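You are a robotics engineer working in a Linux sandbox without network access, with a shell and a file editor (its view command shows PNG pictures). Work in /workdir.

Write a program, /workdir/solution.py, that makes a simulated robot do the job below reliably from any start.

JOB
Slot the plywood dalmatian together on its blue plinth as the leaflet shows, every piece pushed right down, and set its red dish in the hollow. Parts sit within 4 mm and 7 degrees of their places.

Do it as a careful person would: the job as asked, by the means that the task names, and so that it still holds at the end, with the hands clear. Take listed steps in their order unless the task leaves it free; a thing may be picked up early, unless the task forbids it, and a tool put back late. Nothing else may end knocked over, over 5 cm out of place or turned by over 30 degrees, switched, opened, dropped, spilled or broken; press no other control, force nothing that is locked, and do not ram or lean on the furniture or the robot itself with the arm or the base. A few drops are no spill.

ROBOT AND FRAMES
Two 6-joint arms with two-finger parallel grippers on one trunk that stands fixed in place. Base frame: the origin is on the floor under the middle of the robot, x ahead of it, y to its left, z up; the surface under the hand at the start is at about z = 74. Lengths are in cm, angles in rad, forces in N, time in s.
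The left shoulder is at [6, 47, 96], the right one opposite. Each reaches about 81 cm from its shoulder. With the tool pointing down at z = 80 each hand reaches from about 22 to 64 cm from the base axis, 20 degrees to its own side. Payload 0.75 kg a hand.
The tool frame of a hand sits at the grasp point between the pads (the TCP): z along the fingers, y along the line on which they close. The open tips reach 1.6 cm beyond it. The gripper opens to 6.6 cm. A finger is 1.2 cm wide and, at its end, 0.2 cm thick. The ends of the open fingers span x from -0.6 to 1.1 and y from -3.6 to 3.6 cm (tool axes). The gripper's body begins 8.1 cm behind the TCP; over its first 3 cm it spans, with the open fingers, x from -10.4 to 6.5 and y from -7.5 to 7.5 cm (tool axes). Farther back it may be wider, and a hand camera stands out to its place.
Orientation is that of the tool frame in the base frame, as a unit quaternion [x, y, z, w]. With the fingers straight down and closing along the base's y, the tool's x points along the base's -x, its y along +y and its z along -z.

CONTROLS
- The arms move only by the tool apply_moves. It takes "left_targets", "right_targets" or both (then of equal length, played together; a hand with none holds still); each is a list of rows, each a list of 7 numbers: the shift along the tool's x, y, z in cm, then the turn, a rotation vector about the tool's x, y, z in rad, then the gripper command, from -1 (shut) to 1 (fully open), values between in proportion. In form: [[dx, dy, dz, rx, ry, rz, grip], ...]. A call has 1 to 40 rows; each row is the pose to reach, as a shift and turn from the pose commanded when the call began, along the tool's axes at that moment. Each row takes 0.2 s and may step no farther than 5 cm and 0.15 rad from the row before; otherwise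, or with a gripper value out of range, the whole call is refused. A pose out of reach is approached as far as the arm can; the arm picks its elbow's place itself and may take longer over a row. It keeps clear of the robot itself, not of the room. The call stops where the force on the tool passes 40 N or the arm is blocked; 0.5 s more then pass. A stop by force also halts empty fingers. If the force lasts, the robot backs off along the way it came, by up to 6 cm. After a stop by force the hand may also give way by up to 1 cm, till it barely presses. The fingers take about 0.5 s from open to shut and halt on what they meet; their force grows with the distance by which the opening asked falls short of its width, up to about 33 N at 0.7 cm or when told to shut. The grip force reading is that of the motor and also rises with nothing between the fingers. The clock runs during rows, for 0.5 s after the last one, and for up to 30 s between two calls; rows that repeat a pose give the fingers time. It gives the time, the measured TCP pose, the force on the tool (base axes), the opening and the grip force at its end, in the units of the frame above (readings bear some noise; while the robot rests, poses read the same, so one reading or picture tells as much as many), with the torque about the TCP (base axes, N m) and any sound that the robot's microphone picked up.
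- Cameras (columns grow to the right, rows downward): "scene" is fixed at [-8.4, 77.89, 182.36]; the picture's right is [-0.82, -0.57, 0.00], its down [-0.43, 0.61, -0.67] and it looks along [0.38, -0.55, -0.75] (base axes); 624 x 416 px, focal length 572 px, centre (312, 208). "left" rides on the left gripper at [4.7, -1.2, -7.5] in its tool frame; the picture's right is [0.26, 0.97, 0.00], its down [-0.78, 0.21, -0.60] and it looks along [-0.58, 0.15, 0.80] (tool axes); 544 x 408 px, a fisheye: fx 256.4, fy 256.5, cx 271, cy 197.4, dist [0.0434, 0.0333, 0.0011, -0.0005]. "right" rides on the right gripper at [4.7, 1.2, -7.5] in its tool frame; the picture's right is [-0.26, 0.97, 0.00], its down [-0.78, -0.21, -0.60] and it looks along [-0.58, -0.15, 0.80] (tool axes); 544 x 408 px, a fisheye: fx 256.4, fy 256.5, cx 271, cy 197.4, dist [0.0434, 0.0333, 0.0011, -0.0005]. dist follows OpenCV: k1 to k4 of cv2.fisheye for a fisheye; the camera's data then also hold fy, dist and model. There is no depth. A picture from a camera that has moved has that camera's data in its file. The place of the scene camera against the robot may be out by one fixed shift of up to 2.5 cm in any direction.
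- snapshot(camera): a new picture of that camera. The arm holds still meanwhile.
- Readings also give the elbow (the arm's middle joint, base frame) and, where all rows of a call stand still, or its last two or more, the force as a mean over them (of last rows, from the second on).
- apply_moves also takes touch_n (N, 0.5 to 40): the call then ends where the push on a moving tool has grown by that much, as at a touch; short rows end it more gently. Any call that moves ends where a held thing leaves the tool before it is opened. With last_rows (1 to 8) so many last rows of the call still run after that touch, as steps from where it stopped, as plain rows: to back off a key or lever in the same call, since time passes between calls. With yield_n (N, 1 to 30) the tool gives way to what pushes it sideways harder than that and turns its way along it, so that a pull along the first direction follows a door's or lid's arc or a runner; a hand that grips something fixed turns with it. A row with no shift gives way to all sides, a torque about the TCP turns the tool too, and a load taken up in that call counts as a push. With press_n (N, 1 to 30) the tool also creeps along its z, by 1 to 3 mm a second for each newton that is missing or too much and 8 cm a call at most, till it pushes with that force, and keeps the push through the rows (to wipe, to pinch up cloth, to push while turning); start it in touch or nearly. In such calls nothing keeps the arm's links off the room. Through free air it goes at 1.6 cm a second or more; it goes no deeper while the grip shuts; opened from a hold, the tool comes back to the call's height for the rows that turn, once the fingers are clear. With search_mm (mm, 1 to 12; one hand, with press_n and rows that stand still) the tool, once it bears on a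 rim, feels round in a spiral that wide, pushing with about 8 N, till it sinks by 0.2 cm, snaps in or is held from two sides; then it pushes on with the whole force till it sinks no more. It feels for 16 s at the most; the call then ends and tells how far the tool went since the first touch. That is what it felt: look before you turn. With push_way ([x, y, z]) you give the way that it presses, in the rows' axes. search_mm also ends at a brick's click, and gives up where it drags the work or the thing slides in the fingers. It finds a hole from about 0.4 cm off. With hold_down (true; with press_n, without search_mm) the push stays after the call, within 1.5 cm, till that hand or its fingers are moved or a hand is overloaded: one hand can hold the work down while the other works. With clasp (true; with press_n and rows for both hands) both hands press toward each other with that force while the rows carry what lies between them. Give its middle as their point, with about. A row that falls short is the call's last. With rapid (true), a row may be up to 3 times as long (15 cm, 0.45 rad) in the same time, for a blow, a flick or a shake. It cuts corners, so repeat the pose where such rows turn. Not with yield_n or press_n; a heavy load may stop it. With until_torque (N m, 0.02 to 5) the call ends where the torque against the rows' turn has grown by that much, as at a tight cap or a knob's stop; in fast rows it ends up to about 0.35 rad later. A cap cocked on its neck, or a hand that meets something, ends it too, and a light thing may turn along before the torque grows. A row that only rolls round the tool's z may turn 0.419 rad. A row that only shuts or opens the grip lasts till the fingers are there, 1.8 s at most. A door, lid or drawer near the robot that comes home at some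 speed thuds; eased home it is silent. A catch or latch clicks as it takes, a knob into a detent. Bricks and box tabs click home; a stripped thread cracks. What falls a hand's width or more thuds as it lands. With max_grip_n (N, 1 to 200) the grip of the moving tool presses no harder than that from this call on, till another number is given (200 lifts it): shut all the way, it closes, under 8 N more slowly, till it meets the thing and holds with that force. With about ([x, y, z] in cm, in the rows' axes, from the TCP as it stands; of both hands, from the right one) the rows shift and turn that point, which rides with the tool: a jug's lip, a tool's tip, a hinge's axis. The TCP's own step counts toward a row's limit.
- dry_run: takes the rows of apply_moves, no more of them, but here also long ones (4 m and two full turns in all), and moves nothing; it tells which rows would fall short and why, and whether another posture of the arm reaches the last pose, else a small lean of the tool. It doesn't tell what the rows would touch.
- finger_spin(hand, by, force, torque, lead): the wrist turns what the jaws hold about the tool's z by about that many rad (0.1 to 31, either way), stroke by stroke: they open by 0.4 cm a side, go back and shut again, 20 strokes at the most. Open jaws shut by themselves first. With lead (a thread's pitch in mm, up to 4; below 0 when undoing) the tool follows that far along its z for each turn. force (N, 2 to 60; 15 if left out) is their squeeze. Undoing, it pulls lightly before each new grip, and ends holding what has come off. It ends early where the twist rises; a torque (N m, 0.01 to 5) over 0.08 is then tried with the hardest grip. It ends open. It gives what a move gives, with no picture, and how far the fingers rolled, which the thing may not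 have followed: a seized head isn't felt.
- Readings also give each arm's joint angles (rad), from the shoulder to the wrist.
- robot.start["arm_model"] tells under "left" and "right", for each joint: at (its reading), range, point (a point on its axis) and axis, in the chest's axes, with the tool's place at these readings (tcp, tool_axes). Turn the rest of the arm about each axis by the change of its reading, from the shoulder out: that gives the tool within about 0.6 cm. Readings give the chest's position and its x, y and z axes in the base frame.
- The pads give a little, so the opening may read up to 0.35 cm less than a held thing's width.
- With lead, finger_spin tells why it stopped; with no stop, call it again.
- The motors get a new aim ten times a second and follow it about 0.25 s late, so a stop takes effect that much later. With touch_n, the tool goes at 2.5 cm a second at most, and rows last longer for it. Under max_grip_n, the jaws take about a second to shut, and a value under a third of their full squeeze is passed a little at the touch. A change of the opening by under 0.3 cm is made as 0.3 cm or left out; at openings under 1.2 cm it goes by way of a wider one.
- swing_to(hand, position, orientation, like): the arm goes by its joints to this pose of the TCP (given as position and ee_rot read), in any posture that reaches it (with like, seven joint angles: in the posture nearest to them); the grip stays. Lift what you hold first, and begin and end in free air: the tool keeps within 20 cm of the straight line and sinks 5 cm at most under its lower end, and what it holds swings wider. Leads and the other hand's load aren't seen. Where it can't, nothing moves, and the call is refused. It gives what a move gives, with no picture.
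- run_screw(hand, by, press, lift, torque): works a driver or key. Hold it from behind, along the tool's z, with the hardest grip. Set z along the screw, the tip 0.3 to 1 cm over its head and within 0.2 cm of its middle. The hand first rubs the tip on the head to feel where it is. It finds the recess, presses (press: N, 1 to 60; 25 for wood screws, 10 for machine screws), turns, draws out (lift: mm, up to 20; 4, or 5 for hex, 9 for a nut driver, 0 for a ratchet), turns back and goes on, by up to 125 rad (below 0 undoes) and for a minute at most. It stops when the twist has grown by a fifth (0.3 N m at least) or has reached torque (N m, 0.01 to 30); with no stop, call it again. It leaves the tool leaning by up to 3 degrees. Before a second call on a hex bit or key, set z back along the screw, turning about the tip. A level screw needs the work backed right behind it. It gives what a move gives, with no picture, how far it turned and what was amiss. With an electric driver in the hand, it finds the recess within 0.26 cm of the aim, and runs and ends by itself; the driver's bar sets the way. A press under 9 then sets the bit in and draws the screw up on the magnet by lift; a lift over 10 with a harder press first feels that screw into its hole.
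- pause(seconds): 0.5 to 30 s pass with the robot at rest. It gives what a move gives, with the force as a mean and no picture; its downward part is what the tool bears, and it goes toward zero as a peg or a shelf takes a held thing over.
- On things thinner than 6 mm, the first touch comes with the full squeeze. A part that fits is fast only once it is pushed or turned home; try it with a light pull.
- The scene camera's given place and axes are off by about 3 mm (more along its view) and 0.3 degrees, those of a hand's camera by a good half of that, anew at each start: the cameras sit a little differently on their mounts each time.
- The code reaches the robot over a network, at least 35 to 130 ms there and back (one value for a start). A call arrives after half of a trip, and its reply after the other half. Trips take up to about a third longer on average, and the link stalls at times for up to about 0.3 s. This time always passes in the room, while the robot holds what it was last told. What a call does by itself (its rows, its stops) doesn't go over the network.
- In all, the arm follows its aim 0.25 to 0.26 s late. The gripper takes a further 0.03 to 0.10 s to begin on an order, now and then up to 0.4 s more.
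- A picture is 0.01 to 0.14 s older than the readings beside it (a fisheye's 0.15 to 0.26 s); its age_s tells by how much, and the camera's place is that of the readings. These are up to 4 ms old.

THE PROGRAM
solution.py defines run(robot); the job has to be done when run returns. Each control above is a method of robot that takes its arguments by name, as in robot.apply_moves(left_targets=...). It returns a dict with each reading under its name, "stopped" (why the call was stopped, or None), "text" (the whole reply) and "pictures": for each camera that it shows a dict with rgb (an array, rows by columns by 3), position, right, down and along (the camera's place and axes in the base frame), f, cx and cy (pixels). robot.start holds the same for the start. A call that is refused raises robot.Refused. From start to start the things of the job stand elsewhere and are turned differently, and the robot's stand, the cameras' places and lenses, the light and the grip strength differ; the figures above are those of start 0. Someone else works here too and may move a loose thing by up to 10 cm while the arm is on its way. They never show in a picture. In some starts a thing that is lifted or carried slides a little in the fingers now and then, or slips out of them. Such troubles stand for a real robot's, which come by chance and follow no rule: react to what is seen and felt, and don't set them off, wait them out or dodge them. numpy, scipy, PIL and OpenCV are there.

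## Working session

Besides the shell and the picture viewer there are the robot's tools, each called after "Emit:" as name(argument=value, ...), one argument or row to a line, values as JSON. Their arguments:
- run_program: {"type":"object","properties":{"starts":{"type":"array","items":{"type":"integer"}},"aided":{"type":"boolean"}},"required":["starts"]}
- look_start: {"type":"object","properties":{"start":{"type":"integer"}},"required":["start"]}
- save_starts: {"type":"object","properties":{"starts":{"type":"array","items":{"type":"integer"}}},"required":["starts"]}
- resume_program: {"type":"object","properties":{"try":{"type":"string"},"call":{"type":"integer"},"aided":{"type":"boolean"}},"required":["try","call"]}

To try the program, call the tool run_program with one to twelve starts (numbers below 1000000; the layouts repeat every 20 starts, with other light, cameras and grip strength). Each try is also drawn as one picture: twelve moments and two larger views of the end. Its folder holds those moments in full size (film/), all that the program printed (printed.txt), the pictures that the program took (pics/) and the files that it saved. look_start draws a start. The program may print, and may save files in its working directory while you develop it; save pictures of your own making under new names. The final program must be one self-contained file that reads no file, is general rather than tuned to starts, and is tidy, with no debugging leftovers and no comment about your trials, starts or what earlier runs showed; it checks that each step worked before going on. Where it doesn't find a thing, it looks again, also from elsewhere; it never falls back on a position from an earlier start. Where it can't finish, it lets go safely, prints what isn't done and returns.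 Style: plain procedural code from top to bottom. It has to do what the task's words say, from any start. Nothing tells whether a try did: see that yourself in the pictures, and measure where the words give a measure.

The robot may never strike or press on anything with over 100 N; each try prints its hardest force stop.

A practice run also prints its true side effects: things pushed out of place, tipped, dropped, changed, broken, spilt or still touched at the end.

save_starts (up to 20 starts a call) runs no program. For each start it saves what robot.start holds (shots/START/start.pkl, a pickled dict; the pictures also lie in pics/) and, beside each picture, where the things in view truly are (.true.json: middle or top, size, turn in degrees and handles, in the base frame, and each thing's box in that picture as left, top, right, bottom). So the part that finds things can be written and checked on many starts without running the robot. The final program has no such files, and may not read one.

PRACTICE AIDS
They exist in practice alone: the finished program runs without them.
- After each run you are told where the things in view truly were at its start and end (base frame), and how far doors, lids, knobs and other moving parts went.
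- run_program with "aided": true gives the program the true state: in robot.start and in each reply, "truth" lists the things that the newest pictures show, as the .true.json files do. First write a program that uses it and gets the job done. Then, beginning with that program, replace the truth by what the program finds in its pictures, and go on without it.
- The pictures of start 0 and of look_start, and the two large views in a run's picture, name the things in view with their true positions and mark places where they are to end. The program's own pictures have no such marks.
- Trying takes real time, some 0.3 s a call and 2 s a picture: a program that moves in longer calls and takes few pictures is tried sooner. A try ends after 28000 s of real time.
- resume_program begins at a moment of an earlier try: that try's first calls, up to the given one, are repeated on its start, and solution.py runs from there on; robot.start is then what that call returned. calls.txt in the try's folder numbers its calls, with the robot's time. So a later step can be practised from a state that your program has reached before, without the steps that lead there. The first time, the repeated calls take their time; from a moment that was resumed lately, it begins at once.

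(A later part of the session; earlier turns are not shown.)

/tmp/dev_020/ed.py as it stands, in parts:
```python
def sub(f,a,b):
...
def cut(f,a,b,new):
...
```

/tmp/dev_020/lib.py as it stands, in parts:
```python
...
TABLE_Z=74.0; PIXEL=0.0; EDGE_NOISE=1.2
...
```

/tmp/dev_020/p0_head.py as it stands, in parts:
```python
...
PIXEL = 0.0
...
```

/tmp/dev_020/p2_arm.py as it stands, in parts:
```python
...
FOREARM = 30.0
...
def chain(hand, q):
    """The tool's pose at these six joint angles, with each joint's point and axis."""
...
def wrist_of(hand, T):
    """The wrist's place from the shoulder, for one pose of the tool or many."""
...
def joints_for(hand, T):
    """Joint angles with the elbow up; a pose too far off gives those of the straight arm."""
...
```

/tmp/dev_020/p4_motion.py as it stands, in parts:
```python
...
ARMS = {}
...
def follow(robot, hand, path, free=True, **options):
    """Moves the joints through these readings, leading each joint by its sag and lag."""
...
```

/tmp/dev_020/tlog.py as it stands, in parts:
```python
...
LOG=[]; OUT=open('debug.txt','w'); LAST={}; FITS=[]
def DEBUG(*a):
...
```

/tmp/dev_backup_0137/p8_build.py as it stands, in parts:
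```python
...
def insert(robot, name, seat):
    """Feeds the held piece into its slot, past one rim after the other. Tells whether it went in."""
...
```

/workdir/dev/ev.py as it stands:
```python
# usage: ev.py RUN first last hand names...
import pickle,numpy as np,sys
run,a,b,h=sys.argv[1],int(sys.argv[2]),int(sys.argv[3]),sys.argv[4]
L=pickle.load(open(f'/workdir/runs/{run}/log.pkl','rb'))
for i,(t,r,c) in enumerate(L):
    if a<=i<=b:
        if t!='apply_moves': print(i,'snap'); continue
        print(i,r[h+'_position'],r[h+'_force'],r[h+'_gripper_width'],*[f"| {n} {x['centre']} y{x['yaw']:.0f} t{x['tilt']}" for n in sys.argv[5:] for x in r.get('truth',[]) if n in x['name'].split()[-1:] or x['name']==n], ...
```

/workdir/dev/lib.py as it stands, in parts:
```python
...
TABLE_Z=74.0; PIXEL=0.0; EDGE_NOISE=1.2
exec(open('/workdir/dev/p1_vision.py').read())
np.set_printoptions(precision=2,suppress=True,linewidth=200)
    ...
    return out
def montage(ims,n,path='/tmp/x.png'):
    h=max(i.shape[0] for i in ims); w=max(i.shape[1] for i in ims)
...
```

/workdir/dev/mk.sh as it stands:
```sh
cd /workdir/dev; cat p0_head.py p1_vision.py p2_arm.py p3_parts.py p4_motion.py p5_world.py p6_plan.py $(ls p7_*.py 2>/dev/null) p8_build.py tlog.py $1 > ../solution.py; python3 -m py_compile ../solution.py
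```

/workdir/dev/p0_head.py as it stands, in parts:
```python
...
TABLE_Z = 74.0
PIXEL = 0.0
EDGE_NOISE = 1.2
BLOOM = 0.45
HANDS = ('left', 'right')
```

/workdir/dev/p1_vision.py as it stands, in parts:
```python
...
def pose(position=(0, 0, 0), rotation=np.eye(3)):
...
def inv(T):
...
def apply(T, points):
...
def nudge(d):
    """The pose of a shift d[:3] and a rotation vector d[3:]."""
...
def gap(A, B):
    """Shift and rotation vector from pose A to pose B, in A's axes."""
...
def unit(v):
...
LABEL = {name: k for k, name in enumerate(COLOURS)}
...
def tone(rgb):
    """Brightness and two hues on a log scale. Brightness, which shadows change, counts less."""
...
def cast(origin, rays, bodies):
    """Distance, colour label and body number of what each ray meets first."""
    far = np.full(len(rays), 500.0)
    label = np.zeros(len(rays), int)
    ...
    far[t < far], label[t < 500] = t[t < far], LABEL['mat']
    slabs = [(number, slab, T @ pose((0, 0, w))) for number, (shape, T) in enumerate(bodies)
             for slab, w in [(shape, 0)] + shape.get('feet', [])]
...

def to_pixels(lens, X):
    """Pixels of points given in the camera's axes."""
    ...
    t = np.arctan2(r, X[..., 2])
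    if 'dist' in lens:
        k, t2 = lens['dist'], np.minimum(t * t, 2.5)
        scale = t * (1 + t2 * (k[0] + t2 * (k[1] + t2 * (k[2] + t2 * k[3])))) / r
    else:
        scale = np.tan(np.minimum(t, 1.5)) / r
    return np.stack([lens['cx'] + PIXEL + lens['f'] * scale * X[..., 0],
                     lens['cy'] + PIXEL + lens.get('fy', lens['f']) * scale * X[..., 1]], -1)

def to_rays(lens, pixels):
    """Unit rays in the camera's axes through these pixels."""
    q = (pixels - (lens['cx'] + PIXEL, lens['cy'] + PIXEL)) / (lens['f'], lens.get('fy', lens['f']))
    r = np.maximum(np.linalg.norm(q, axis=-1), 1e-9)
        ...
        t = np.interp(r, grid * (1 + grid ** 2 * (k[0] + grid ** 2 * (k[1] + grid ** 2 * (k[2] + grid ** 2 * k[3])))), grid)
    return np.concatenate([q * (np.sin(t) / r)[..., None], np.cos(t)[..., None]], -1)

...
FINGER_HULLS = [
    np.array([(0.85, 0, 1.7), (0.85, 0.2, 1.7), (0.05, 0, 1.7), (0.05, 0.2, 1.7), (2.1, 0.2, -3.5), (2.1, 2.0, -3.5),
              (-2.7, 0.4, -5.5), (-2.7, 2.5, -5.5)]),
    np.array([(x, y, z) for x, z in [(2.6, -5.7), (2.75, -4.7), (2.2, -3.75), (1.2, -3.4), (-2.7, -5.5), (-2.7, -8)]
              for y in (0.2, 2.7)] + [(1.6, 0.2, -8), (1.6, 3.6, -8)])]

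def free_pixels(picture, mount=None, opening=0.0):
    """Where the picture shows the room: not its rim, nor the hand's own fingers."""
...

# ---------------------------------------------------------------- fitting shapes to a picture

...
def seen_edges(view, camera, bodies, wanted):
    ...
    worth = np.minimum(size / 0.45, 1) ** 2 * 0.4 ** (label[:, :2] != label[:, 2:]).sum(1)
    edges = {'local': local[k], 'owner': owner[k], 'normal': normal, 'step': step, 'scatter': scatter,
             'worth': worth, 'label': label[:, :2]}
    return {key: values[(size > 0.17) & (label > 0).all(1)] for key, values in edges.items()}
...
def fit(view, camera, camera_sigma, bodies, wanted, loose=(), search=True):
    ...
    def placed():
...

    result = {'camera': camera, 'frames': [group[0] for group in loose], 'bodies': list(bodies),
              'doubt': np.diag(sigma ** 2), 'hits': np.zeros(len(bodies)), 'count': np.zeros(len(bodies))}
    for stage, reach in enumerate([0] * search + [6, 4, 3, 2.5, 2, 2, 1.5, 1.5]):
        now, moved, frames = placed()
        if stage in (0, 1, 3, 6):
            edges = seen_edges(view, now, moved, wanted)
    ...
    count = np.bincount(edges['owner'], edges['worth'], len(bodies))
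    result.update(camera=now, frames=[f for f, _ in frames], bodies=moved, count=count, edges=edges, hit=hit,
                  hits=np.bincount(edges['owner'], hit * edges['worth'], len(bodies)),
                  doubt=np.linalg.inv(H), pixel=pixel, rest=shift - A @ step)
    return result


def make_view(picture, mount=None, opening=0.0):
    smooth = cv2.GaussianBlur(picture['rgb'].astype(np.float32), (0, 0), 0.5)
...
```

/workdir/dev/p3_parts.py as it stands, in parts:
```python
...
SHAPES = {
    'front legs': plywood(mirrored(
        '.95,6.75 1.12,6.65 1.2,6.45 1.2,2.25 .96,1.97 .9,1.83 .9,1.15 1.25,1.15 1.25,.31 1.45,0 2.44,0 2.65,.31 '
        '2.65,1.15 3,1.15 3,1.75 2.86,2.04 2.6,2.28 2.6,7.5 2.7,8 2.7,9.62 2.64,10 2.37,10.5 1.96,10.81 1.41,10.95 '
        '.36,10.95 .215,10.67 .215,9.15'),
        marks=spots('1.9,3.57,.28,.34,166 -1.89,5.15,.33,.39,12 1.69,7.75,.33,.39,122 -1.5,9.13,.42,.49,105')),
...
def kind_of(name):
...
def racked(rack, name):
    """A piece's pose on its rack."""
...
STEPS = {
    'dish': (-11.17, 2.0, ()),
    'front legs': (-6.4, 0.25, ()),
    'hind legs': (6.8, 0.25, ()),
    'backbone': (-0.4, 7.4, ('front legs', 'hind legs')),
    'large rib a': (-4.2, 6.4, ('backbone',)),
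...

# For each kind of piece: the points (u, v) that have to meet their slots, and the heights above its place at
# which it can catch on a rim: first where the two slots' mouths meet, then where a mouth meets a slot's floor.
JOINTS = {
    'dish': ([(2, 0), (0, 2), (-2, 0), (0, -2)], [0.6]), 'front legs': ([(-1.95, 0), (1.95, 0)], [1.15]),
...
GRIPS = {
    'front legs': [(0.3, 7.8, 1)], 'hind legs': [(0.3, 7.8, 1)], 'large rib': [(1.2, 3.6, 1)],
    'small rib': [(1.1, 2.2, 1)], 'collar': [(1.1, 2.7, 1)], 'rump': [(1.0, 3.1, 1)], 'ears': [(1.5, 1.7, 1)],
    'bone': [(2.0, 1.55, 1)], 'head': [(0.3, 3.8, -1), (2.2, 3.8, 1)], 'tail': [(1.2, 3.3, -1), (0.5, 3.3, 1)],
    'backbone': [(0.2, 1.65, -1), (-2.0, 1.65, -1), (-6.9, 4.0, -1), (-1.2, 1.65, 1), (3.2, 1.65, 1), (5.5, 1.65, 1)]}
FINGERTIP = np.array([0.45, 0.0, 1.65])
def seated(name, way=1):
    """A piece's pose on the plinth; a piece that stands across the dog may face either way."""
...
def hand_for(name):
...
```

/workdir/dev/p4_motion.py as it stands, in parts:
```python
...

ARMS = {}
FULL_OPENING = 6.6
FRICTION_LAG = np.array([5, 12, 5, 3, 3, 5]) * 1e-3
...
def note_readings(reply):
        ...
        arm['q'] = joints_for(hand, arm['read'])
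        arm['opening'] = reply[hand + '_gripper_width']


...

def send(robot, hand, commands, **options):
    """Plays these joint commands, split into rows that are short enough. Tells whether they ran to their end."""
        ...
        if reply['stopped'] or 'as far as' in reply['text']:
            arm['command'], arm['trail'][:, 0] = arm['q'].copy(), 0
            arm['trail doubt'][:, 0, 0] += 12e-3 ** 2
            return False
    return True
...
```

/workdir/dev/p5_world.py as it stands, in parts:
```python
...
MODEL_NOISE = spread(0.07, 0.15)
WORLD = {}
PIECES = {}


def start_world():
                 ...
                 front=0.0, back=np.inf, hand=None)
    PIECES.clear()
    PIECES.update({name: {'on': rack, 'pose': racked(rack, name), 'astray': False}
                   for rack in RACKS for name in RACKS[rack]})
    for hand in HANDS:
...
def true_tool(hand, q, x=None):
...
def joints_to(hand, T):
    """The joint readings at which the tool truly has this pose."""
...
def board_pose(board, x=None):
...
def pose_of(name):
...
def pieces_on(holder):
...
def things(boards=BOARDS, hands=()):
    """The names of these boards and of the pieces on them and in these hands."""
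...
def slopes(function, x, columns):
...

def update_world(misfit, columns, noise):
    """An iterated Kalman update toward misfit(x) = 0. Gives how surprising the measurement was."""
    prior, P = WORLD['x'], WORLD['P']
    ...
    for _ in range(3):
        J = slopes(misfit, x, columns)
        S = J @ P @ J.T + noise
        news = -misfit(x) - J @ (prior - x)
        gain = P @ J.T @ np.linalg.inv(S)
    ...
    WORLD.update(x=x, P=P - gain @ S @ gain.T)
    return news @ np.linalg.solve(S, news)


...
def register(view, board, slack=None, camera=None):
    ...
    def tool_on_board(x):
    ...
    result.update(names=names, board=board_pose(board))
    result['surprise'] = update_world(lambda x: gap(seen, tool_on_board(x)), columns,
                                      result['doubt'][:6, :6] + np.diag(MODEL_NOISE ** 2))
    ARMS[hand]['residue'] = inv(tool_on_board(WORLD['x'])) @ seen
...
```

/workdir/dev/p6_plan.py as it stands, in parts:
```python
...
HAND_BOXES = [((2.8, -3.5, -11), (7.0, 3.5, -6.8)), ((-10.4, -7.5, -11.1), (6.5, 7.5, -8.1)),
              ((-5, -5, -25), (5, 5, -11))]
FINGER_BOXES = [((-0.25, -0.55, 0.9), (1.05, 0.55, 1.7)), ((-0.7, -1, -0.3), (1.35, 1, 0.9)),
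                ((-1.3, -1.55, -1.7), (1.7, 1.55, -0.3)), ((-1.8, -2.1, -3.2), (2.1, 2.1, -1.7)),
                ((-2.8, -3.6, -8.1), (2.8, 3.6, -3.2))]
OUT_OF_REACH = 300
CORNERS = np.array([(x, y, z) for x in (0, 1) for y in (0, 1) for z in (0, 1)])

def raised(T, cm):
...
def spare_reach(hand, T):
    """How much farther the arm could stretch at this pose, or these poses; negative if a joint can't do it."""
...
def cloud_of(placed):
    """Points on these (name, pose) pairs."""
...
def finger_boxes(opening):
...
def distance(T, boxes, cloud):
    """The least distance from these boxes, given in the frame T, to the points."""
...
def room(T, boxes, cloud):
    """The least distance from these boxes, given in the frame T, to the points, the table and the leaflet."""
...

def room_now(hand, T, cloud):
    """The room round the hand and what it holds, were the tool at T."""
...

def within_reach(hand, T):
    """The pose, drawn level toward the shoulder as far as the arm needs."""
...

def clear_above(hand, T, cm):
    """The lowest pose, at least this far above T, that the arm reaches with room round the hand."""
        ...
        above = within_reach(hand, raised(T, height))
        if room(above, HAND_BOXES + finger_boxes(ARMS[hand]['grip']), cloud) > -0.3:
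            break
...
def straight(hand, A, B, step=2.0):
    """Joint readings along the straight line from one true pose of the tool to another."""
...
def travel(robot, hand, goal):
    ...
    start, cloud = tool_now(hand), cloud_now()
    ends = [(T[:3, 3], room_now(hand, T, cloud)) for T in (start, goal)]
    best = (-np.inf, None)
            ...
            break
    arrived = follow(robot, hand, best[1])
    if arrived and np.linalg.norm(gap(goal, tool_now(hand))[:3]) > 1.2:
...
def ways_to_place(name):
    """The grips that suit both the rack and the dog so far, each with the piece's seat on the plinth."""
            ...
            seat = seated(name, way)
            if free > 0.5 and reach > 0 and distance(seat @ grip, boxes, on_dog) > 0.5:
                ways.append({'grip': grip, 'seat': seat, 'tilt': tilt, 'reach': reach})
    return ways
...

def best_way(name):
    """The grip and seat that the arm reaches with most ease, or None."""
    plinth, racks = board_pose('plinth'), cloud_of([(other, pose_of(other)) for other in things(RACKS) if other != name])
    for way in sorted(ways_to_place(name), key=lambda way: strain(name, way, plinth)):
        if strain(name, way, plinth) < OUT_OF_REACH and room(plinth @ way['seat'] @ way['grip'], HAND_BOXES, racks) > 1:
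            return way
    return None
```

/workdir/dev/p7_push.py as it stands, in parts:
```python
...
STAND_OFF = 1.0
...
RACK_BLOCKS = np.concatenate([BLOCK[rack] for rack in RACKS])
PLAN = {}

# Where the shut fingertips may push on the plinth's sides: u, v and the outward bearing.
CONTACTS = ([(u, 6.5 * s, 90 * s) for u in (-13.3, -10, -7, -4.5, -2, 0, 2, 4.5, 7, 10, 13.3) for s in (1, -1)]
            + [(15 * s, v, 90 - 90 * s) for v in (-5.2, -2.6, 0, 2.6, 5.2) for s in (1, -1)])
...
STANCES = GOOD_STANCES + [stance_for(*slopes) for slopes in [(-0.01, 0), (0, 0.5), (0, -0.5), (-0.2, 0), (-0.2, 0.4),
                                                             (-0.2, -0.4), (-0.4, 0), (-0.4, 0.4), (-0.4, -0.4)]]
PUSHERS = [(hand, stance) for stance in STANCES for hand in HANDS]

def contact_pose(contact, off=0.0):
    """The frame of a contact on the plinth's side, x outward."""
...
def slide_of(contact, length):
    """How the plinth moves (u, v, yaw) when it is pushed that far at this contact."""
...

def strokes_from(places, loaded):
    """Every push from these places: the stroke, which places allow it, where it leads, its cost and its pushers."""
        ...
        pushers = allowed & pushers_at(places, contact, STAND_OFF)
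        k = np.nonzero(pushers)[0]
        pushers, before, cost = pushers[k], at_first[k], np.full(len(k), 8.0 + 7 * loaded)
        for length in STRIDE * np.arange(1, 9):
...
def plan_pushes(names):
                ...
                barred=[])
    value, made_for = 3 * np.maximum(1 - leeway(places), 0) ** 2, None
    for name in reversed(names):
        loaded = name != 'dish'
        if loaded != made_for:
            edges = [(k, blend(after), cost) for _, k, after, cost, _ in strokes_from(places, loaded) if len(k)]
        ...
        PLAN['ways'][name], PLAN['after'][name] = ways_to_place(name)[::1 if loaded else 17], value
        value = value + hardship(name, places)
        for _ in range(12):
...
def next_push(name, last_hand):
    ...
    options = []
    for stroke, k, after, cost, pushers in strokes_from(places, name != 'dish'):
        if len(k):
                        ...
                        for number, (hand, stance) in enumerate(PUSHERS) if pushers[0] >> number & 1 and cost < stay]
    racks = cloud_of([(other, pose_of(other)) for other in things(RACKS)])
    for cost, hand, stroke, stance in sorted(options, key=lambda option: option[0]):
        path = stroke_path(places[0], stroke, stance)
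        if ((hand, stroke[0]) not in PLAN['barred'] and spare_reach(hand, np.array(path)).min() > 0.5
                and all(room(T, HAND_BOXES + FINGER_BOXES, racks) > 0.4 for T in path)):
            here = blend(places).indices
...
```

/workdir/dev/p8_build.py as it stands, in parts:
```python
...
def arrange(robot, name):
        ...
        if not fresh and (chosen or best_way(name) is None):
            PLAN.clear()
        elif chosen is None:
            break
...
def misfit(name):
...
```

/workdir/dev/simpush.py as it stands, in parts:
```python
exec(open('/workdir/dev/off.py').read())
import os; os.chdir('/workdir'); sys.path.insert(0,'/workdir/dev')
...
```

```bash
cd /workdir; cat > dev/held.py <<'E'
import glob,re,sys,numpy as np
for d in sorted(sum([glob.glob(f'/workdir/runs/{a}_*') for a in sys.argv[1:]],[])):
    out=[];prev=''
    for l in open(d+'/debug.txt'):
        if l.startswith('#####'): name=' '.join(l.split()[1:-1])
        m=re.match(r'  held #(\d+) \[.*?\]\] \d ([\d.]+) \[(.*)\]',l)
        if m:
            v=np.array(m[3].split(),float)
            if np.abs(v[:3]).max()>0.35 or np.abs(v[3:]).max()>5: out.append(f"{name} #{m[1]} after '{prev[:4]}' {np.round(v,1).tolist()}")
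        if 'left the tool' in l: out.append(f'{name} LEFT')
        prev=l.strip()
    print(d[14:],out[:5])
E
python3 dev/held.py 019 020 021 | cut -c1-400; python3 dev/ev.py 021_start0 200 207 right backbone; python3 dev/ev.py 020_start0 264 269 right dish;  python3 dev/ev.py 020_start0 279 283 right dish
```

```text
019_start11 ["dish #138 after 'down' [-0.0, 0.0, 0.1, -5.4, -0.3, -0.3]"]
019_start15 ["dish #158 after 'down' [-0.0, -0.0, 0.1, -6.2, 0.8, -0.1]"]
019_start5 ["dish #46 after 'open' [-0.1, 0.2, -0.0, 5.0, -0.1, 0.3]"]
020_start0 ['dish LEFT', 'dish LEFT']
020_start1 ["dish #102 after 'open' [0.0, 0.0, -0.0, 7.5, 2.0, -0.3]"]
020_start12 []
020_start17 ["dish #220 after 'open' [0.1, -0.0, 0.1, 6.0, -0.5, 0.2]"]
020_start19 []
020_start2 []
020_start3 ["dish #86 after 'down' [-0.0, 0.0, 0.0, 8.7, 0.1, -0.7]", "dish #88 after 'down' [0.0, 0.1, 0.1, 9.8, -0.7, -0.4]", "rump #422 after 'open' [-0.5, -0.2, -0.1, 0.2, 0.1, -9.4]"]
020_start4 ["front legs #282 after 'held' [0.0, -1.5, 0.1, -0.4, -0.1, 0.9]"]
020_start6 []
021_start0 ["dish #143 after 'down' [0.0, 0.0, 0.0, -5.0, 0.6, -0.2]", "backbone #205 after 'open' [0.1, -1.3, 0.1, 0.3, 0.1, 2.7]"]
021_start10 ["dish #148 after 'down' [0.0, 0.0, 0.0, -5.5, 0.7, 0.0]", "dish #213 after 'down' [0.0, -0.0, -0.0, -6.1, 0.8, 0.1]", "backbone #344 after 'open' [-0.1, -0.5, -0.1, 0.1, -0.1, 1.4]"]
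021_start12 ["dish #357 after 'down' [0.0, -0.0, 0.1, 5.6, 1.1, -0.1]"]
021_start13 ["backbone #261 after 'down' [-0.2, 0.0, 0.0, 0.1, 0.1, -5.2]"]
021_start14 []
021_start16 ["dish #178 after 'open' [0.1, -0.1, 0.1, 5.7, -0.2, 0.2]"]
021_start18 ["dish #115 after 'down' [0.0, 0.2, 0.1, 8.3, -2.6, -0.3]"]
021_start4 []
021_start6 ["head #525 after 'held' [0.6, 0.2, -0.0, 0.0, -0.0, 1.4]"]
021_start7 ["dish #93 after 'down' [-0.0, -0.0, 0.2, 5.9, -0.8, 0.1]", "dish #95 after 'down' [-0.0, 0.0, 0.2, 5.7, -0.2, 0.2]"]
021_start8 ["dish #75 after 'open' [-0.1, 0.2, 0.1, 8.2, -0.3, -0.3]"]
021_start9 ["dish #94 after 'sett' [-0.0, 0.2, 0.5, 20.9, 2.6, 1.4]", "dish #103 after 'down' [-0.0, 0.1, 0.2, 12.1, 1.8, 0.3]", "dish #354 after 'NOTE' [0.1, -0.2, -0.7, -5.4, -1.0, 0.3]"]
200 snap
201 [52.31, -26.61, 78.4] [-4.5, -3.1, 1.5] 2.3 | backbone [52.8, -26.5, 78.4] y-92 t0 
202 [52.52, -26.63, 78.55] [-7.5, -4.8, 1.7] 2.3 | backbone [52.8, -26.5, 78.4] y-92 t0 
203 [52.57, -26.59, 78.6] [-7.1, -3.4, 1.3] 0.32 | backbone [52.8, -26.5, 78.4] y-92 t1 
204 [52.49, -26.64, 81.13] [2.4, 1.2, -3.9] 0.32 | backbone [52.7, -26.6, 79.5] y-92 t2 
205 snap
206 [40.56, -6.47, 94.08] [6.7, 6.1, 0.4] 0.32 | backbone [40.1, -7.0, 92.0] y27 t9 
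207 [30.25, 2.02, 93.11] [-0.2, 0.8, 2.2] 0.32 | backbone [30.4, 1.6, 90.7] y91 t3 
264 [38.04, -30.82, 78.26] [0.9, 1.8, -2.8] 6.59 | dish [38.6, -30.9, 76.4] y-92 t0 
265 [38.04, -30.93, 78.28] [3.8, 1.5, -0.1] 4.26 | dish [38.5, -31.0, 76.4] y-92 t0 
266 [37.83, -31.34, 80.35] [-0.8, 0.7, -3.6] 4.22 | dish [38.3, -31.4, 78.5] y-92 t3 
267 snap
268 [37.52, -31.71, 84.53] [0.3, -0.1, -2.6] 1.92 | dish [38.6, -30.9, 76.4] y-91 t0 STOP
269 [29.59, -4.89, 81.55] [0.0, 0.6, 1.7] 6.56 | dish [38.6, -30.9, 76.4] y-91 t0 
279 [38.28, -30.96, 78.25] [-0.8, 0.7, 2.6] 4.16 | dish [38.6, -30.9, 76.5] y-88 t2 
280 [38.32, -31.08, 80.78] [0.1, -0.9, -3.2] 4.16 | dish [38.6, -31.1, 79.0] y-89 t2 
281 snap
282 [35.72, -17.87, 84.69] [1.0, 0.4, 0.2] 1.73 | dish [36.4, -21.5, 78.6] y-36 t31 STOP
283 [29.57, -4.77, 81.64] [-1.0, 1.3, 2.0] 6.56 | dish [36.4, -21.5, 78.6] y-36 t31 
```

```bash
cd /workdir; cp -r dev /tmp/dev021; cat > /tmp/e.py <<'E'
import sys; sys.path.insert(0,'/workdir/dev')
from ed import *
# vision
sub('p0_head.py',"PIXEL = 0.0\n","")
sub('p1_vision.py',"""    return np.stack([lens['cx'] + PIXEL + lens['f'] * scale * X[..., 0],
                     lens['cy'] + PIXEL + lens.get('fy', lens['f']) * scale * X[..., 1]], -1)""",
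"""    return np.stack([lens['cx'] + lens['f'] * scale * X[..., 0], lens['cy'] + lens['fy'] * scale * X[..., 1]], -1)""")
sub('p1_vision.py',"""    if 'dist' in lens:
        k, t2 = lens['dist'], np.minimum(t * t, 2.5)
        scale = t * (1 + t2 * (k[0] + t2 * (k[1] + t2 * (k[2] + t2 * k[3])))) / r
    else:
        scale = np.tan(np.minimum(t, 1.5)) / r
""","""    scale = fisheye(lens, t) / r
""")
sub('p1_vision.py',"""def to_pixels(lens, X):""",'''def fisheye(lens, angle):
    """How far from the picture's centre, in focal lengths, a ray at this angle lands."""
    return angle * np.polyval(np.r_[lens['dist'][::-1], 1], np.minimum(angle * angle, 2.5))


def to_pixels(lens, X):''')
cut('p1_vision.py',"    q = (pixels - (lens['cx'] + PIXEL","    return np.concatenate([q * (np.sin","""    q = (pixels - (lens['cx'], lens['cy'])) / (lens['f'], lens['fy'])
    r = np.maximum(np.linalg.norm(q, axis=-1), 1e-9)
    angles = np.linspace(0, 1.5, 600)
    t = np.interp(r, fisheye(lens, angles), angles)
""")
cut('p1_vision.py',"    far = np.full(len(rays), 500.0)","    slabs = [","""    far = np.minimum((TABLE_Z - origin[2]) / np.minimum(rays[:, 2], -1e-6), 500)
    x = origin[0] + far * rays[:, 0]
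    label = LABEL['mat'] * ((far < 500) & (x > WORLD['front'] + 0.7) & (x < WORLD['back']))
    owner = np.full(len(rays), -1)
""")
sub('p0_head.py',"HANDS = ('left', 'right')\n","HANDS = ('left', 'right')\nARMS, WORLD, PIECES, PLAN = {}, {}, {}, {}\n")
sub('p4_motion.py',"ARMS = {}\n","")
sub('p5_world.py',"WORLD = {}\nPIECES = {}\n","")
sub('p7_push.py',"PLAN = {}\n","")
cut('p1_vision.py',"def free_pixels(","# ---------------------------------------------------------------- fitting shapes",'''def free_pixels(picture, mount, opening):
    """Where the picture shows the room: not its rim, nor the hand's own fingers."""
    v, u = np.indices(picture['rgb'].shape[:2])
    free = (np.hypot(u - picture['cx'], v - picture['cy']) < 288) & (v > 3) & (v < 376) & (u > 3) & (u < u.max() - 3)
    fingers = np.zeros(free.shape, np.uint8)
    for side in (-1, 1):
        for hull in FINGER_HULLS:
            P = apply(inv(mount), hull * (1, side, 1) + (0, side * opening / 2, 0))
            P = ((P[:, None] + P[None]) / 2).reshape(-1, 3)
            cv2.fillConvexPoly(fingers, cv2.convexHull(to_pixels(picture, P).astype(np.int32)), 1)
    return free & (cv2.dilate(fingers, np.ones((11, 11), np.uint8)) == 0)


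''')
cut('p1_vision.py',"def make_view(",None,'''def make_view(picture, mount, opening):
    smooth = cv2.GaussianBlur(picture['rgb'].astype(np.float32), (0, 0), 0.5)
    return {'picture': picture, 'log': tone(smooth), 'free': free_pixels(picture, mount, opening), 'pivot': inv(mount)}
''')
sub('p1_vision.py',"""    edges = {'local': local[k], 'owner': owner[k], 'normal': normal, 'step': step, 'scatter': scatter,
             'worth': worth, 'label': label[:, :2]}""","""    edges = {'local': local[k], 'owner': owner[k], 'normal': normal, 'step': step, 'scatter': scatter, 'worth': worth}""")
sub('p1_vision.py',"""    result.update(camera=now, frames=[f for f, _ in frames], bodies=moved, count=count, edges=edges, hit=hit,
                  hits=np.bincount(edges['owner'], hit * edges['worth'], len(bodies)),
                  doubt=np.linalg.inv(H), pixel=pixel, rest=shift - A @ step)
    return result""","""    result.update(pixel=pixel, hit=hit)  # DEBUG
    return dict(result, camera=now, bodies=moved, count=count, doubt=np.linalg.inv(H),
                hits=np.bincount(edges['owner'], hit * edges['worth'], len(bodies)))""")
sub('p1_vision.py',"""    result = {'camera': camera, 'frames': [group[0] for group in loose], 'bodies': list(bodies),
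              'doubt': np.diag(sigma ** 2), 'hits': np.zeros(len(bodies)), 'count': np.zeros(len(bodies))}""",
"""    result = {'camera': camera, 'bodies': list(bodies), 'doubt': np.diag(sigma ** 2), 'hits': np.zeros(len(bodies)),
              'count': np.zeros(len(bodies))}""")
sub('p1_vision.py',"    now, moved, frames = placed()\n    hit =","    now, moved, _ = placed()\n    hit =")
# parts
cut('p3_parts.py',"# For each kind of piece: the points (u, v)","JOINTS = {","""# For each kind of piece: the points (u, v) that have to meet their slots, and the heights above its place at
# which it can catch on a rim: first where the two slots' mouths meet, then where a mouth meets a slot's floor.
""")
sub('p3_parts.py',"'large rib': [(1.2, 3.6, 1)],\n    'small rib': [(1.1, 2.2, 1)]","'large rib': [(1.2, 4.05, 1)],\n    'small rib': [(1.1, 2.6, 1)]")
sub('p3_parts.py',"'head': [(0.3, 3.8, -1), (2.2, 3.8, 1)]","'head': [(1.5, 3.7, -1), (2.1, 3.7, 1)]")
# motion
sub('p4_motion.py',"        arm['opening'] = reply[hand + '_gripper_width']\n","        arm['opening'], arm['force'] = reply[hand + '_gripper_width'], reply[hand + '_force']\n")
sub('p4_motion.py',"""            arm['command'], arm['trail'][:, 0] = arm['q'].copy(), 0
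            arm['trail doubt'][:, 0, 0] += 12e-3 ** 2
            return False""","""            forget_command(arm)
            return False""")
sub('p4_motion.py',"def send(robot",'''def forget_command(arm):
    """After a move that the robot ended in its own way, the command lies somewhere near the readings."""
    arm['command'], arm['trail'][:, 0] = arm['q'].copy(), 0
    arm['trail doubt'][:, 0, 0] += 12e-3 ** 2


def send(robot''')
# world
sub('p5_world.py',"""    PIECES.update({name: {'on': rack, 'pose': racked(rack, name), 'astray': False}
                   for rack in RACKS for name in RACKS[rack]})""","""    PIECES.update({name: {'on': rack, 'pose': racked(rack, name), 'done': False, 'amiss': False, 'allowed': 0.6,
                          'tries': 0} for rack in RACKS for name in RACKS[rack]})""")
sub('p5_world.py',"    PIECES.clear()\n","    PLAN.clear()\n")
sub('p5_world.py','''    """An iterated Kalman update toward misfit(x) = 0. Gives how surprising the measurement was."""''','''    """An iterated Kalman update toward error(x) = 0."""''')
sub('p5_world.py',"def update_world(misfit,","def update_world(error,")
sub('p5_world.py',"slopes(misfit, x, columns)","slopes(error, x, columns)")
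sub('p5_world.py',"news = -misfit(x)","news = -error(x)")
sub('p5_world.py',"    return news @ np.linalg.solve(S, news)\n","")
sub('p5_world.py',"""    result['surprise'] = update_world(lambda x: gap(seen, tool_on_board(x)), columns,
                                      result['doubt'][:6, :6] + np.diag(MODEL_NOISE ** 2))""","""    update_world(lambda x: gap(seen, tool_on_board(x)), columns, result['doubt'][:6, :6] + np.diag(MODEL_NOISE ** 2))""")
# planning
cut('p6_plan.py',"def room_now(","def within_reach(",'''def arm_room(hand, T, cloud, boxes=()):
    """The room round the forearm, the hand's body and these further boxes, were the tool at T."""
    elbow, wrist = chain(hand, joints_for(hand, T))[1][2:4]
    along = np.clip((cloud - elbow) @ (wrist - elbow) / FOREARM ** 2, 0, 1)
    forearm = np.linalg.norm(cloud - elbow - along[:, None] * (wrist - elbow), axis=1).min() - FOREARM_RADIUS
    return min(forearm, room(T, HAND_BOXES + list(boxes), cloud))


def room_now(hand, T, cloud):
    """The room round the arm and what it holds, were the tool at T."""
    least = arm_room(hand, T, cloud, finger_boxes(max(ARMS[hand]['opening'], ARMS[hand]['grip'])))
    for name in pieces_on(hand):
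        shape = SHAPES[kind_of(name)]
        least = min(least, room(T @ PIECES[name]['pose'], [(shape['low'], shape['high'])], cloud))
    return least


def shadowed(cloud):
    """The points and others straight below them: what a hand that comes from above has to keep clear of."""
    return np.concatenate([cloud - (0, 0, depth) for depth in np.arange(0, 22, 2)])


''')
sub('p6_plan.py',"OUT_OF_REACH = 300\n","FOREARM_RADIUS = 4.5\nOUT_OF_REACH = 300\n")
sub('p6_plan.py',"def clear_above(",'''def leaned_in(hand, T):
    """The pose, leaned about the fingertips toward the shoulder by the few degrees that the arm may need."""
    tip = pose(apply(T, FINGERTIP))
    for _ in range(6):
        if min(spare_reach(hand, T), spare_reach(hand, raised(T, 4))) > 0.8:
            break
        axis = np.cross(unit(wrist_of(hand, T) * (1, 1, 0)), (0, 0, 1))
        T = tip @ nudge(np.r_[0, 0, 0, np.radians(axis)]) @ inv(tip) @ T
    return T


def clear_above(''')
sub('p6_plan.py',"if room(above, HAND_BOXES + finger_boxes(ARMS[hand]['grip']), cloud) > -0.3:","if arm_room(hand, above, cloud, finger_boxes(ARMS[hand]['grip'])) > -0.3:")
cut('p6_plan.py',"    ends = [(T[:3, 3], room_now","    arrived = follow(robot, hand, best[1])",'''    ends = [(T[:2, 3], room_now(hand, T, cloud)) for T in (start, goal)]
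    best = (np.inf, None)
    for height in max(start[2, 3], goal[2, 3]) + np.array([0, 2, 4, 7, 10, 14, 18]):
        A, B = (within_reach(hand, raised(T, height - T[2, 3])) for T in (start, goal))
        a, b = joints_to(hand, A), joints_to(hand, B)
        n = int(max(np.abs(b - a)[:3].max() / 0.06, np.abs(b - a).max() / 0.11)) + 1
        path = straight(hand, start, A) + list(np.linspace(a, b, n + 1)[1:]) + straight(hand, B, goal)
        lack = 0
        for q in path + list(np.add(path[1:], path[:-1]) / 2):
            T = true_tool(hand, q)
            wanted = min([2.5] + [there - 0.3 + 0.6 * np.linalg.norm(T[:2, 3] - at) for at, there in ends])
            lack += max(wanted - room_now(hand, T, cloud), 0) ** 2
        best = min(best, (lack, path), key=lambda item: item[0])
        if lack < 0.05:
            break
    if best[0] > 1: DEBUG('TIGHT', hand, best[0], [round(float(e[1]), 1) for e in ends], len(LOG))
''')
sub('p6_plan.py',"""            if free > 0.5 and reach > 0 and distance(seat @ grip, boxes, on_dog) > 0.5:
                ways.append({'grip': grip, 'seat': seat, 'tilt': tilt, 'reach': reach})""","""            if free > 0.5 and reach > -1.5 and distance(seat @ grip, boxes, on_dog) > 0.5:
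                ways.append({'grip': grip, 'seat': seat, 'tilt': tilt, 'reach': max(reach, 1 + reach / 3)})""")
cut('p6_plan.py',"def best_way(",None,'''def best_way(name):
    """The grip and seat that the arm reaches with most ease and room, or None."""
    hand, plinth, best = hand_for(name), board_pose('plinth'), (OUT_OF_REACH, None)
    racks, dog = (cloud_of([(other, pose_of(other)) for other in things(boards) if other != name])
                  for boards in (RACKS, ['plinth']))
    for cost, way in sorted(((strain(name, way, plinth), way) for way in ways_to_place(name)), key=lambda item: item[0]):
        if cost > best[0]:
            break
        free = min(arm_room(hand, plinth @ way['seat'] @ way['grip'], racks),
                   arm_room(hand, pose_of(name) @ way['grip'], shadowed(dog)))
        if free > 0.3:
            best = min(best, (cost + 4 * max(2.5 - free, 0), way), key=lambda item: item[0])
    return best[1]
''')
# pushes
sub('p7_push.py',"def contact_pose(",'''# The stages of the work: the last piece on the plinth in each, and the cost of a push then.
STAGES = {'dish': 8.0, 'tail': 15.0, 'ears': 60.0}


def stage_before(name):
    order = list(STEPS)
    return 'dish' if name == 'dish' else 'tail' if order.index(name) <= order.index('head') else 'ears'


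def contact_pose(''')
cut('p7_push.py',"def strokes_from(","        k = np.nonzero(pushers)[0]",'''def clear_of_dog(stage):
    """For each contact, a bit for each pusher that comes down to it without touching the dog."""
    built = list(STEPS)[1:list(STEPS).index(stage) + 1]
    dog = shadowed(cloud_of([(name, seated(name)) for name in built])[::2])
    return {contact: sum(3 << 2 * k for k, stance in enumerate(STANCES)
                         if distance(contact_pose(contact) @ stance, HAND_BOXES + FINGER_BOXES, dog) > 1.2)
            for contact in CONTACTS}


CLEAR_OF_DOG = {stage: clear_of_dog(stage) for stage in STAGES}


def strokes_from(places, stage):
    """Every push from these places: the stroke, which places allow it, where it leads, its cost and its pushers."""
    at_first = leeway(places)
    for contact in CONTACTS:
        pushers = CLEAR_OF_DOG[stage][contact] & pushers_at(places, contact, STAND_OFF)
''')
sub('p7_push.py',"np.full(len(k), 8.0 + 7 * loaded)","np.full(len(k), STAGES[stage])")
cut('p7_push.py',"        loaded = name != 'dish'\n","        value = value + hardship","""        if stage_before(name) != stage:
            stage = stage_before(name)
            edges = [(k, blend(after), cost) for _, k, after, cost, _ in strokes_from(places, stage) if len(k)]
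        PLAN['ways'][name], PLAN['after'][name] = ways_to_place(name)[::17 if name == 'dish' else 1], value
""")
sub('p7_push.py',"value, made_for = 3","value, stage = 3")
sub('p7_push.py',"strokes_from(places, name != 'dish')","strokes_from(places, stage_before(name))")
sub('p7_push.py',"""    racks = cloud_of([(other, pose_of(other)) for other in things(RACKS)])
    for cost""","""    racks = cloud_of([(other, pose_of(other)) for other in things(RACKS)])
    dog = cloud_of([(other, pose_of(other)) for other in pieces_on('plinth')])
    for cost""")
sub('p7_push.py',"""                and all(room(T, HAND_BOXES + FINGER_BOXES, racks) > 0.4 for T in path)):""","""                and all(arm_room(hand, T, racks, FINGER_BOXES) > 0.4 for T in path)
                and all(arm_room(hand, T, dog) > 0.7 for T in path[:3])):""")
E
python3 /tmp/e.py && cd /workdir && time python3 dev/simpush.py 0 1 2 3 4 5 6 7 8 9 > /tmp/s1.txt 2>&1 &
cd /workdir; sleep 3; sed 's#/tmp/x.png#/tmp/y.png#' dev/lib.py > /dev/null; time python3 dev/simpush.py 10 11 12 13 14 15 16 17 18 19 > /tmp/s2.txt 2>&1; wait; cat /tmp/s1.txt /tmp/s2.txt | cut -c1-260
```

```text
0 13+2s [122.] lee 3.0 0.4 6 r10.5 l9 l3 l4.5 l9 [head]r4.5 [  28.32    7.09 -273.9 ] [('tail', 4.4), ('backbone', 5.1), ('ears', 6.4)]
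1 13+2s [106.] lee 1.9 0.8 4 l7.5 l7.5 l12 l1.5 [32.96  1.35  4.73] [('tail', 2.9), ('backbone', 4.6), ('head', 6.0)]
2 13+2s [168.] lee 3.0 0.3 5 l9 r9 l12 r6 [tail]l10.5 [46.23 -9.43 12.45] [('tail', 3.2), ('backbone', 3.7), ('ears', 5.4)]
3 11+2s [74.] lee 1.2 0.8 4 r4.5 r1.5 l9 l3 [33.01 -0.8  26.9 ] [('tail', 4.7), ('ears', 10.6), ('backbone', 10.9)]
4 13+2s [140.] lee 2.2 1.1 5 l1.5 l9 l3 l12 l1.5 [36.96 -2.13  9.26] [('tail', 3.7), ('backbone', 3.9), ('head', 4.9)]
5 12+2s [75.] lee 3.8 1.5 3 l3 r1.5 l6 [37.76 -1.67 30.61] [('tail', 2.9), ('backbone', 5.5), ('head', 7.5)]
6 13+2s [117.] lee 4.4 1.0 3 r10.5 l7.5 l10.5 [  28.49    3.88 -273.85] [('tail', 2.6), ('ears', 4.2), ('backbone', 4.9)]
7 14+2s [93.] lee 2.3 0.9 3 l7.5 r3 l6 [37.15 -2.65 28.61] [('tail', 4.0), ('backbone', 6.1), ('head', 6.4)]
8 12+2s [83.] lee 3.2 0.5 3 r4.5 l7.5 l4.5 [29.65  0.83 57.52] [('tail', 4.8), ('backbone', 5.0), ('head', 5.6)]
9 12+2s [87.] lee 1.6 1.1 3 r4.5 l10.5 l3 [33.68 -0.83 -6.77] [('tail', 4.5), ('backbone', 5.6), ('rump', 5.6)]
10 13+2s [142.] lee 3.4 0.1 5 l4.5 l1.5 r1.5 l4.5 l1.5 [36.11 -0.09  9.89] [('tail', 2.6), ('backbone', 4.6), ('head', 5.1)]
11 13+3s [196.] lee 2.2 -0.2 16 l9 l3 r3 l3 l1.5 l1.5 l3 r6 r1.5 r3 r1.5 l7.5 r1.5 l3 l3 l1.5 [  36.34    3.77 -180.61] [('dish', 2.0), ('head', 3.0), ('bone', 4.8)]
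12 12+3s [389.] lee 3.2 0.3 16 r1.5 r6 l3 l3 l1.5 l4.5 l3 r3 l6 l12 [front legs]r10.5 [collar]l4.5 l7.5 [rump]r10.5 [tail]l4.5 l6 [ 38.25  -8.09 -88.04] [('backbone', 1.3), ('rump', 3.2), ('hind legs', 3.5)]
13 12+2s [87.] lee 2.8 0.8 4 l10.5 l10.5 l9 l7.5 [31.41 -1.07  5.86] [('dish', 4.9), ('tail', 5.7), ('backbone', 6.4)]
14 11+2s [95.] lee 4.2 0.7 4 r3 l9 l1.5 l7.5 [37.73 -2.81 30.76] [('tail', 3.8), ('backbone', 4.4), ('ears', 6.7)]
15 11+2s [147.] lee 2.8 0.7 4 l10.5 l6 l6 l7.5 [32.53  4.07  8.15] [('tail', 0.8), ('backbone', 4.1), ('head', 5.8)]
16 13+2s [183.] lee 3.6 0.7 8 r6 l6 l4.5 r3 l4.5 l1.5 l1.5 r9 [35.89  0.27 76.3 ] [('tail', 2.3), ('ears', 4.7), ('backbone', 4.8)]
17 13+2s [225.] lee 2.4 0.7 8 r9 l9 l7.5 l1.5 l4.5 l10.5 l6 [head]r7.5 [  35.09    9.5  -277.83] [('tail', 2.2), ('backbone', 3.0), ('head', 4.2)]
18 11+2s [87.] lee 2.1 1.2 4 l7.5 l9 l9 l6 [33.23 -0.9   5.85] [('tail', 4.7), ('backbone', 6.1), ('rump', 7.5)]
19 12+4s [269.] lee 2.2 0.3 32 r3 l7.5 l3 l9 r3 r3 [backbone]l4.5 [tail]r7.5 l9 r3 l1.5 r4.5 r3 l1.5 r1.5 l3 r3 r3 l1.5 l3 l4.5 r1.5 r1.5 r4.5 l1.5 l1.5 l7.5 l3 l6 [head]l7.5 l3 l12 [42.73 -1.03  0.72] [('backbone', 1.0), ('head', 3.9), ('tail', 4.0)]
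real	2m29.131s
user	2m26.861s
sys	0m1.109s

real	2m30.929s
user	4m55.974s
sys	0m2.110s
```

```bash
cd /workdir; cat > /tmp/a.py <<'E'
exec(open('/workdir/dev/simpush.py').read().split("if __name__")[0])
s=int(sys.argv[1]); setup(s); plan_pushes(list(STEPS)); print(WORLD['x'][24:].reshape(3,3)*[1,1,57.3],WORLD['front'],WORLD['back'])
P0=WORLD['x'][24:27].copy(); B0={k:v.copy() for k,v in PLAN['before'].items()}
for seed in range(4):
    rng=np.random.default_rng(seed); WORLD['x'][24:27]=P0; hand=None; PLAN['before']={k:v.copy() for k,v in B0.items()}; o=[]
    for name in STEPS:
      for n in range(30):
        r=next_push(name,hand)
        if r is None: break
        hand,stroke,stance=r; P=WORLD['x'][24:27]
        sl=slide_of(stroke[0],stroke[1]+0.15+0.3*rng.normal())*(1+rng.normal(size=3)*[0,0,.1])+rng.normal(size=3)*[.04,.04,.003]*stroke[1]; WORLD['x'][24:27]=shifted(P,sl)
        P=WORLD['x'][24:27]
        o.append(f"{name[:4]}:{hand[0]}{stroke[1]:g}>({P[0]:.0f},{P[1]:.0f},{P[2]*57.3:.0f})={(blend(P[None])@B0[name])[0]:.0f}")
    print(seed,len(o),' '.join(o[:24]))
E
python3 /tmp/a.py 19 & python3 /tmp/a.py 11 > /tmp/s2.txt; wait; cat /tmp/s2.txt
```

```text
[[ 43.6   10.   -62.  ]
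 [ 48.5   41.5  -90.01]
 [ 49.4  -20.44 -89.01]] 28.5 68.0
0 19 dish:r3>(46,12,-48)=259 dish:l7.5>(41,5,-21)=262 dish:l3>(42,8,-15)=247 dish:l6>(41,1,-2)=246 dish:l1.5>(41,-1,4)=236 dish:r3>(42,3,-5)=246 dish:r3>(42,6,-14)=255 dish:l1.5>(42,4,-16)=263 dish:l1.5>(42,6,-20)=250 dish:l4.5>(42,1,0)=254 dish:r7.5>(44,9,-21)=258 dish:r3>(45,12,-15)=258 dish:l4.5>(44,8,-5)=245 dish:l3>(44,4,-2)=251 dish:r1.5>(44,6,-5)=247 dish:r3>(44,8,-0)=247 dish:l3>(41,8,3)=236 dish:l3>(41,5,-5)=239 back:l6>(41,-1,6)=205
1 37 dish:r3>(46,12,-50)=260 dish:l1.5>(45,10,-44)=251 dish:l9>(41,3,-6)=236 dish:l3>(41,-0,2)=237 tail:r3>(41,3,-6)=127 tail:l1.5>(41,1,1)=125 tail:l1.5>(41,-1,-5)=140 tail:r1.5>(41,1,-10)=131 tail:r4.5>(42,6,-24)=150 tail:l1.5>(42,5,-20)=133 tail:r3>(44,8,-31)=153 tail:l1.5>(43,7,-30)=144 tail:l7.5>(41,-1,5)=122 tail:r1.5>(41,1,-1)=123 tail:r3>(41,4,-11)=145 tail:r4.5>(42,8,-16)=138 tail:l1.5>(42,7,-15)=134 tail:l1.5>(41,5,-15)=138 tail:l6>(41,-0,8)=125 tail:r4.5>(41,4,-6)=131 tail:l1.5>(41,3,-1)=124 tail:r3>(41,6,-8)=137 tail:r1.5>(41,8,-8)=136 tail:l3>(41,5,2)=121
2 3 dish:r3>(46,12,-52)=262 dish:l1.5>(45,10,-44)=249 dish:l12>(41,-1,7)=219
3 38 dish:r3>(47,12,-48)=259 dish:l12>(41,2,-4)=235 dish:l3>(41,-1,6)=241 tail:r3>(41,3,-4)=140 tail:r3>(42,6,-17)=133 tail:l6>(41,-0,-5)=130 tail:r3>(41,3,-10)=134 tail:l1.5>(41,1,-2)=125 tail:r7.5>(43,8,-33)=155 tail:r1.5>(44,10,-29)=151 tail:l1.5>(43,8,-22)=142 tail:l3>(42,5,-25)=134 tail:r3>(43,8,-16)=144 tail:r3>(44,11,-18)=153 tail:l1.5>(43,9,-20)=149 tail:l4.5>(42,5,-5)=165 tail:r3>(42,7,-10)=151 tail:r1.5>(43,9,-11)=149 tail:r1.5>(43,11,-9)=153 tail:l1.5>(43,9,-6)=154 tail:l6>(42,3,-18)=157 tail:r3>(43,6,-32)=150 tail:r1.5>(44,7,-37)=160 tail:r1.5>(45,8,-40)=163
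[[  45.7    14.6  -134.01]
 [  43.5    46.5   -90.01]
 [  44.    -15.74  -89.01]] 23.5 63.0
0 6 dish:l9>(39,9,-148)=184 dish:l3>(40,6,-162)=178 dish:r3>(39,9,-174)=170 dish:l3>(39,5,-189)=179 dish:l3>(36,5,-183)=162 dish:l1.5>(36,4,-177)=163
1 5 dish:l9>(38,9,-149)=187 dish:r1.5>(37,10,-153)=180 dish:l4.5>(39,6,-171)=166 dish:l3>(39,3,-178)=167 dish:l3>(36,3,-178)=157
2 11 dish:l9>(38,8,-147)=193 dish:r1.5>(37,10,-149)=183 dish:l4.5>(39,6,-167)=174 dish:r3>(39,8,-181)=168 dish:l3>(38,6,-180)=165 dish:l1.5>(38,4,-179)=177 dish:r3>(39,7,-191)=180 dish:r6>(40,13,-196)=171 dish:l7.5>(39,5,-174)=170 dish:l3>(36,5,-177)=166 dish:l1.5>(36,3,-181)=181
3 6 dish:l9>(38,9,-153)=181 dish:l3>(39,6,-167)=172 dish:r3>(39,9,-179)=164 dish:l3>(39,5,-179)=168 dish:l1.5>(39,3,-179)=165 dish:l3>(35,3,-179)=163
```

```bash
cd /workdir; cat > /tmp/a.py <<'E'
exec(open('/workdir/dev/simpush.py').read().split("if __name__")[0])
setup(19); plan_pushes(list(STEPS))
racks = cloud_of([(other, pose_of(other)) for other in things(RACKS)])
def rollout(P,name):
  for n in range(14):
    places=P[None]; value=PLAN['before'][name]
    stay = hardship(name, places) + blend(places) @ PLAN['after'][name]; options=[]
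    for stroke, k, after, cost, pushers in strokes_from(places, stage_before(name)):
        if len(k):
            c = cost + blend(after) @ value
            options.append((c[0],stroke,after[0],pushers[0],cost[0]))
    options.sort(key=lambda o:o[0]); c,stroke,after,pushers,cost=options[0]
    print(name,P*[1,1,57.3],'lee',leeway(places),'V',blend(places)@value,'stay',stay,'best',round(c),stroke,round(cost),end=' ')
    if c>stay: print(); return P
    res=[]
    for number,(hand,stance) in enumerate(PUSHERS):
        if pushers>>number&1:
            path=stroke_path(P,stroke,stance); res.append((hand[0],number//2,round(float(spare_reach(hand,np.array(path)).min()),1),round(float(min(arm_room(hand,T,racks,FINGER_BOXES) for T in path)),1)))
    print(res[:4]); P=after
  return P
P=np.array([41,-0.5,np.radians(4)])
for n in ('backbone','tail','head'): P=rollout(P,n)
E
python3 /tmp/a.py 2>&1 | cut -c1-220
```

```text
backbone [41.  -0.5  4. ] lee [0.58] V [206.02] stay [204.32] best 239 ((-7, -6.5, -90), np.float64(3.0)) 17 
tail [41.  -0.5  4. ] lee [0.58] V [108.56] stay [2208.] best 136 ((-7, -6.5, -90), np.float64(3.0)) 17 [('r', 6, 16.1, 1.1)]
tail [41.02  2.5  -4.6 ] lee [0.54] V [119.45] stay [2529.14] best 125 ((-7, 6.5, 90), np.float64(3.0)) 17 [('l', 6, 17.2, 1.1), ('l', 10, 10.2, 1.0)]
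tail [41.  -0.5  4. ] lee [0.58] V [108.56] stay [2208.] best 136 ((-7, -6.5, -90), np.float64(3.0)) 17 [('r', 6, 16.1, 1.1)]
tail [41.02  2.5  -4.6 ] lee [0.54] V [119.45] stay [2529.14] best 125 ((-7, 6.5, 90), np.float64(3.0)) 17 [('l', 6, 17.2, 1.1), ('l', 10, 10.2, 1.0)]
tail [41.  -0.5  4. ] lee [0.58] V [108.56] stay [2208.] best 136 ((-7, -6.5, -90), np.float64(3.0)) 17 [('r', 6, 16.1, 1.1)]
tail [41.02  2.5  -4.6 ] lee [0.54] V [119.45] stay [2529.14] best 125 ((-7, 6.5, 90), np.float64(3.0)) 17 [('l', 6, 17.2, 1.1), ('l', 10, 10.2, 1.0)]
tail [41.  -0.5  4. ] lee [0.58] V [108.56] stay [2208.] best 136 ((-7, -6.5, -90), np.float64(3.0)) 17 [('r', 6, 16.1, 1.1)]
tail [41.02  2.5  -4.6 ] lee [0.54] V [119.45] stay [2529.14] best 125 ((-7, 6.5, 90), np.float64(3.0)) 17 [('l', 6, 17.2, 1.1), ('l', 10, 10.2, 1.0)]
tail [41.  -0.5  4. ] lee [0.58] V [108.56] stay [2208.] best 136 ((-7, -6.5, -90), np.float64(3.0)) 17 [('r', 6, 16.1, 1.1)]
tail [41.02  2.5  -4.6 ] lee [0.54] V [119.45] stay [2529.14] best 125 ((-7, 6.5, 90), np.float64(3.0)) 17 [('l', 6, 17.2, 1.1), ('l', 10, 10.2, 1.0)]
tail [41.  -0.5  4. ] lee [0.58] V [108.56] stay [2208.] best 136 ((-7, -6.5, -90), np.float64(3.0)) 17 [('r', 6, 16.1, 1.1)]
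tail [41.02  2.5  -4.6 ] lee [0.54] V [119.45] stay [2529.14] best 125 ((-7, 6.5, 90), np.float64(3.0)) 17 [('l', 6, 17.2, 1.1), ('l', 10, 10.2, 1.0)]
tail [41.  -0.5  4. ] lee [0.58] V [108.56] stay [2208.] best 136 ((-7, -6.5, -90), np.float64(3.0)) 17 [('r', 6, 16.1, 1.1)]
tail [41.02  2.5  -4.6 ] lee [0.54] V [119.45] stay [2529.14] best 125 ((-7, 6.5, 90), np.float64(3.0)) 17 [('l', 6, 17.2, 1.1), ('l', 10, 10.2, 1.0)]
head [41.  -0.5  4. ] lee [0.58] V [27.41] stay [27.57] best 50 ((-7, -6.5, -90), np.float64(1.5)) 16 
```

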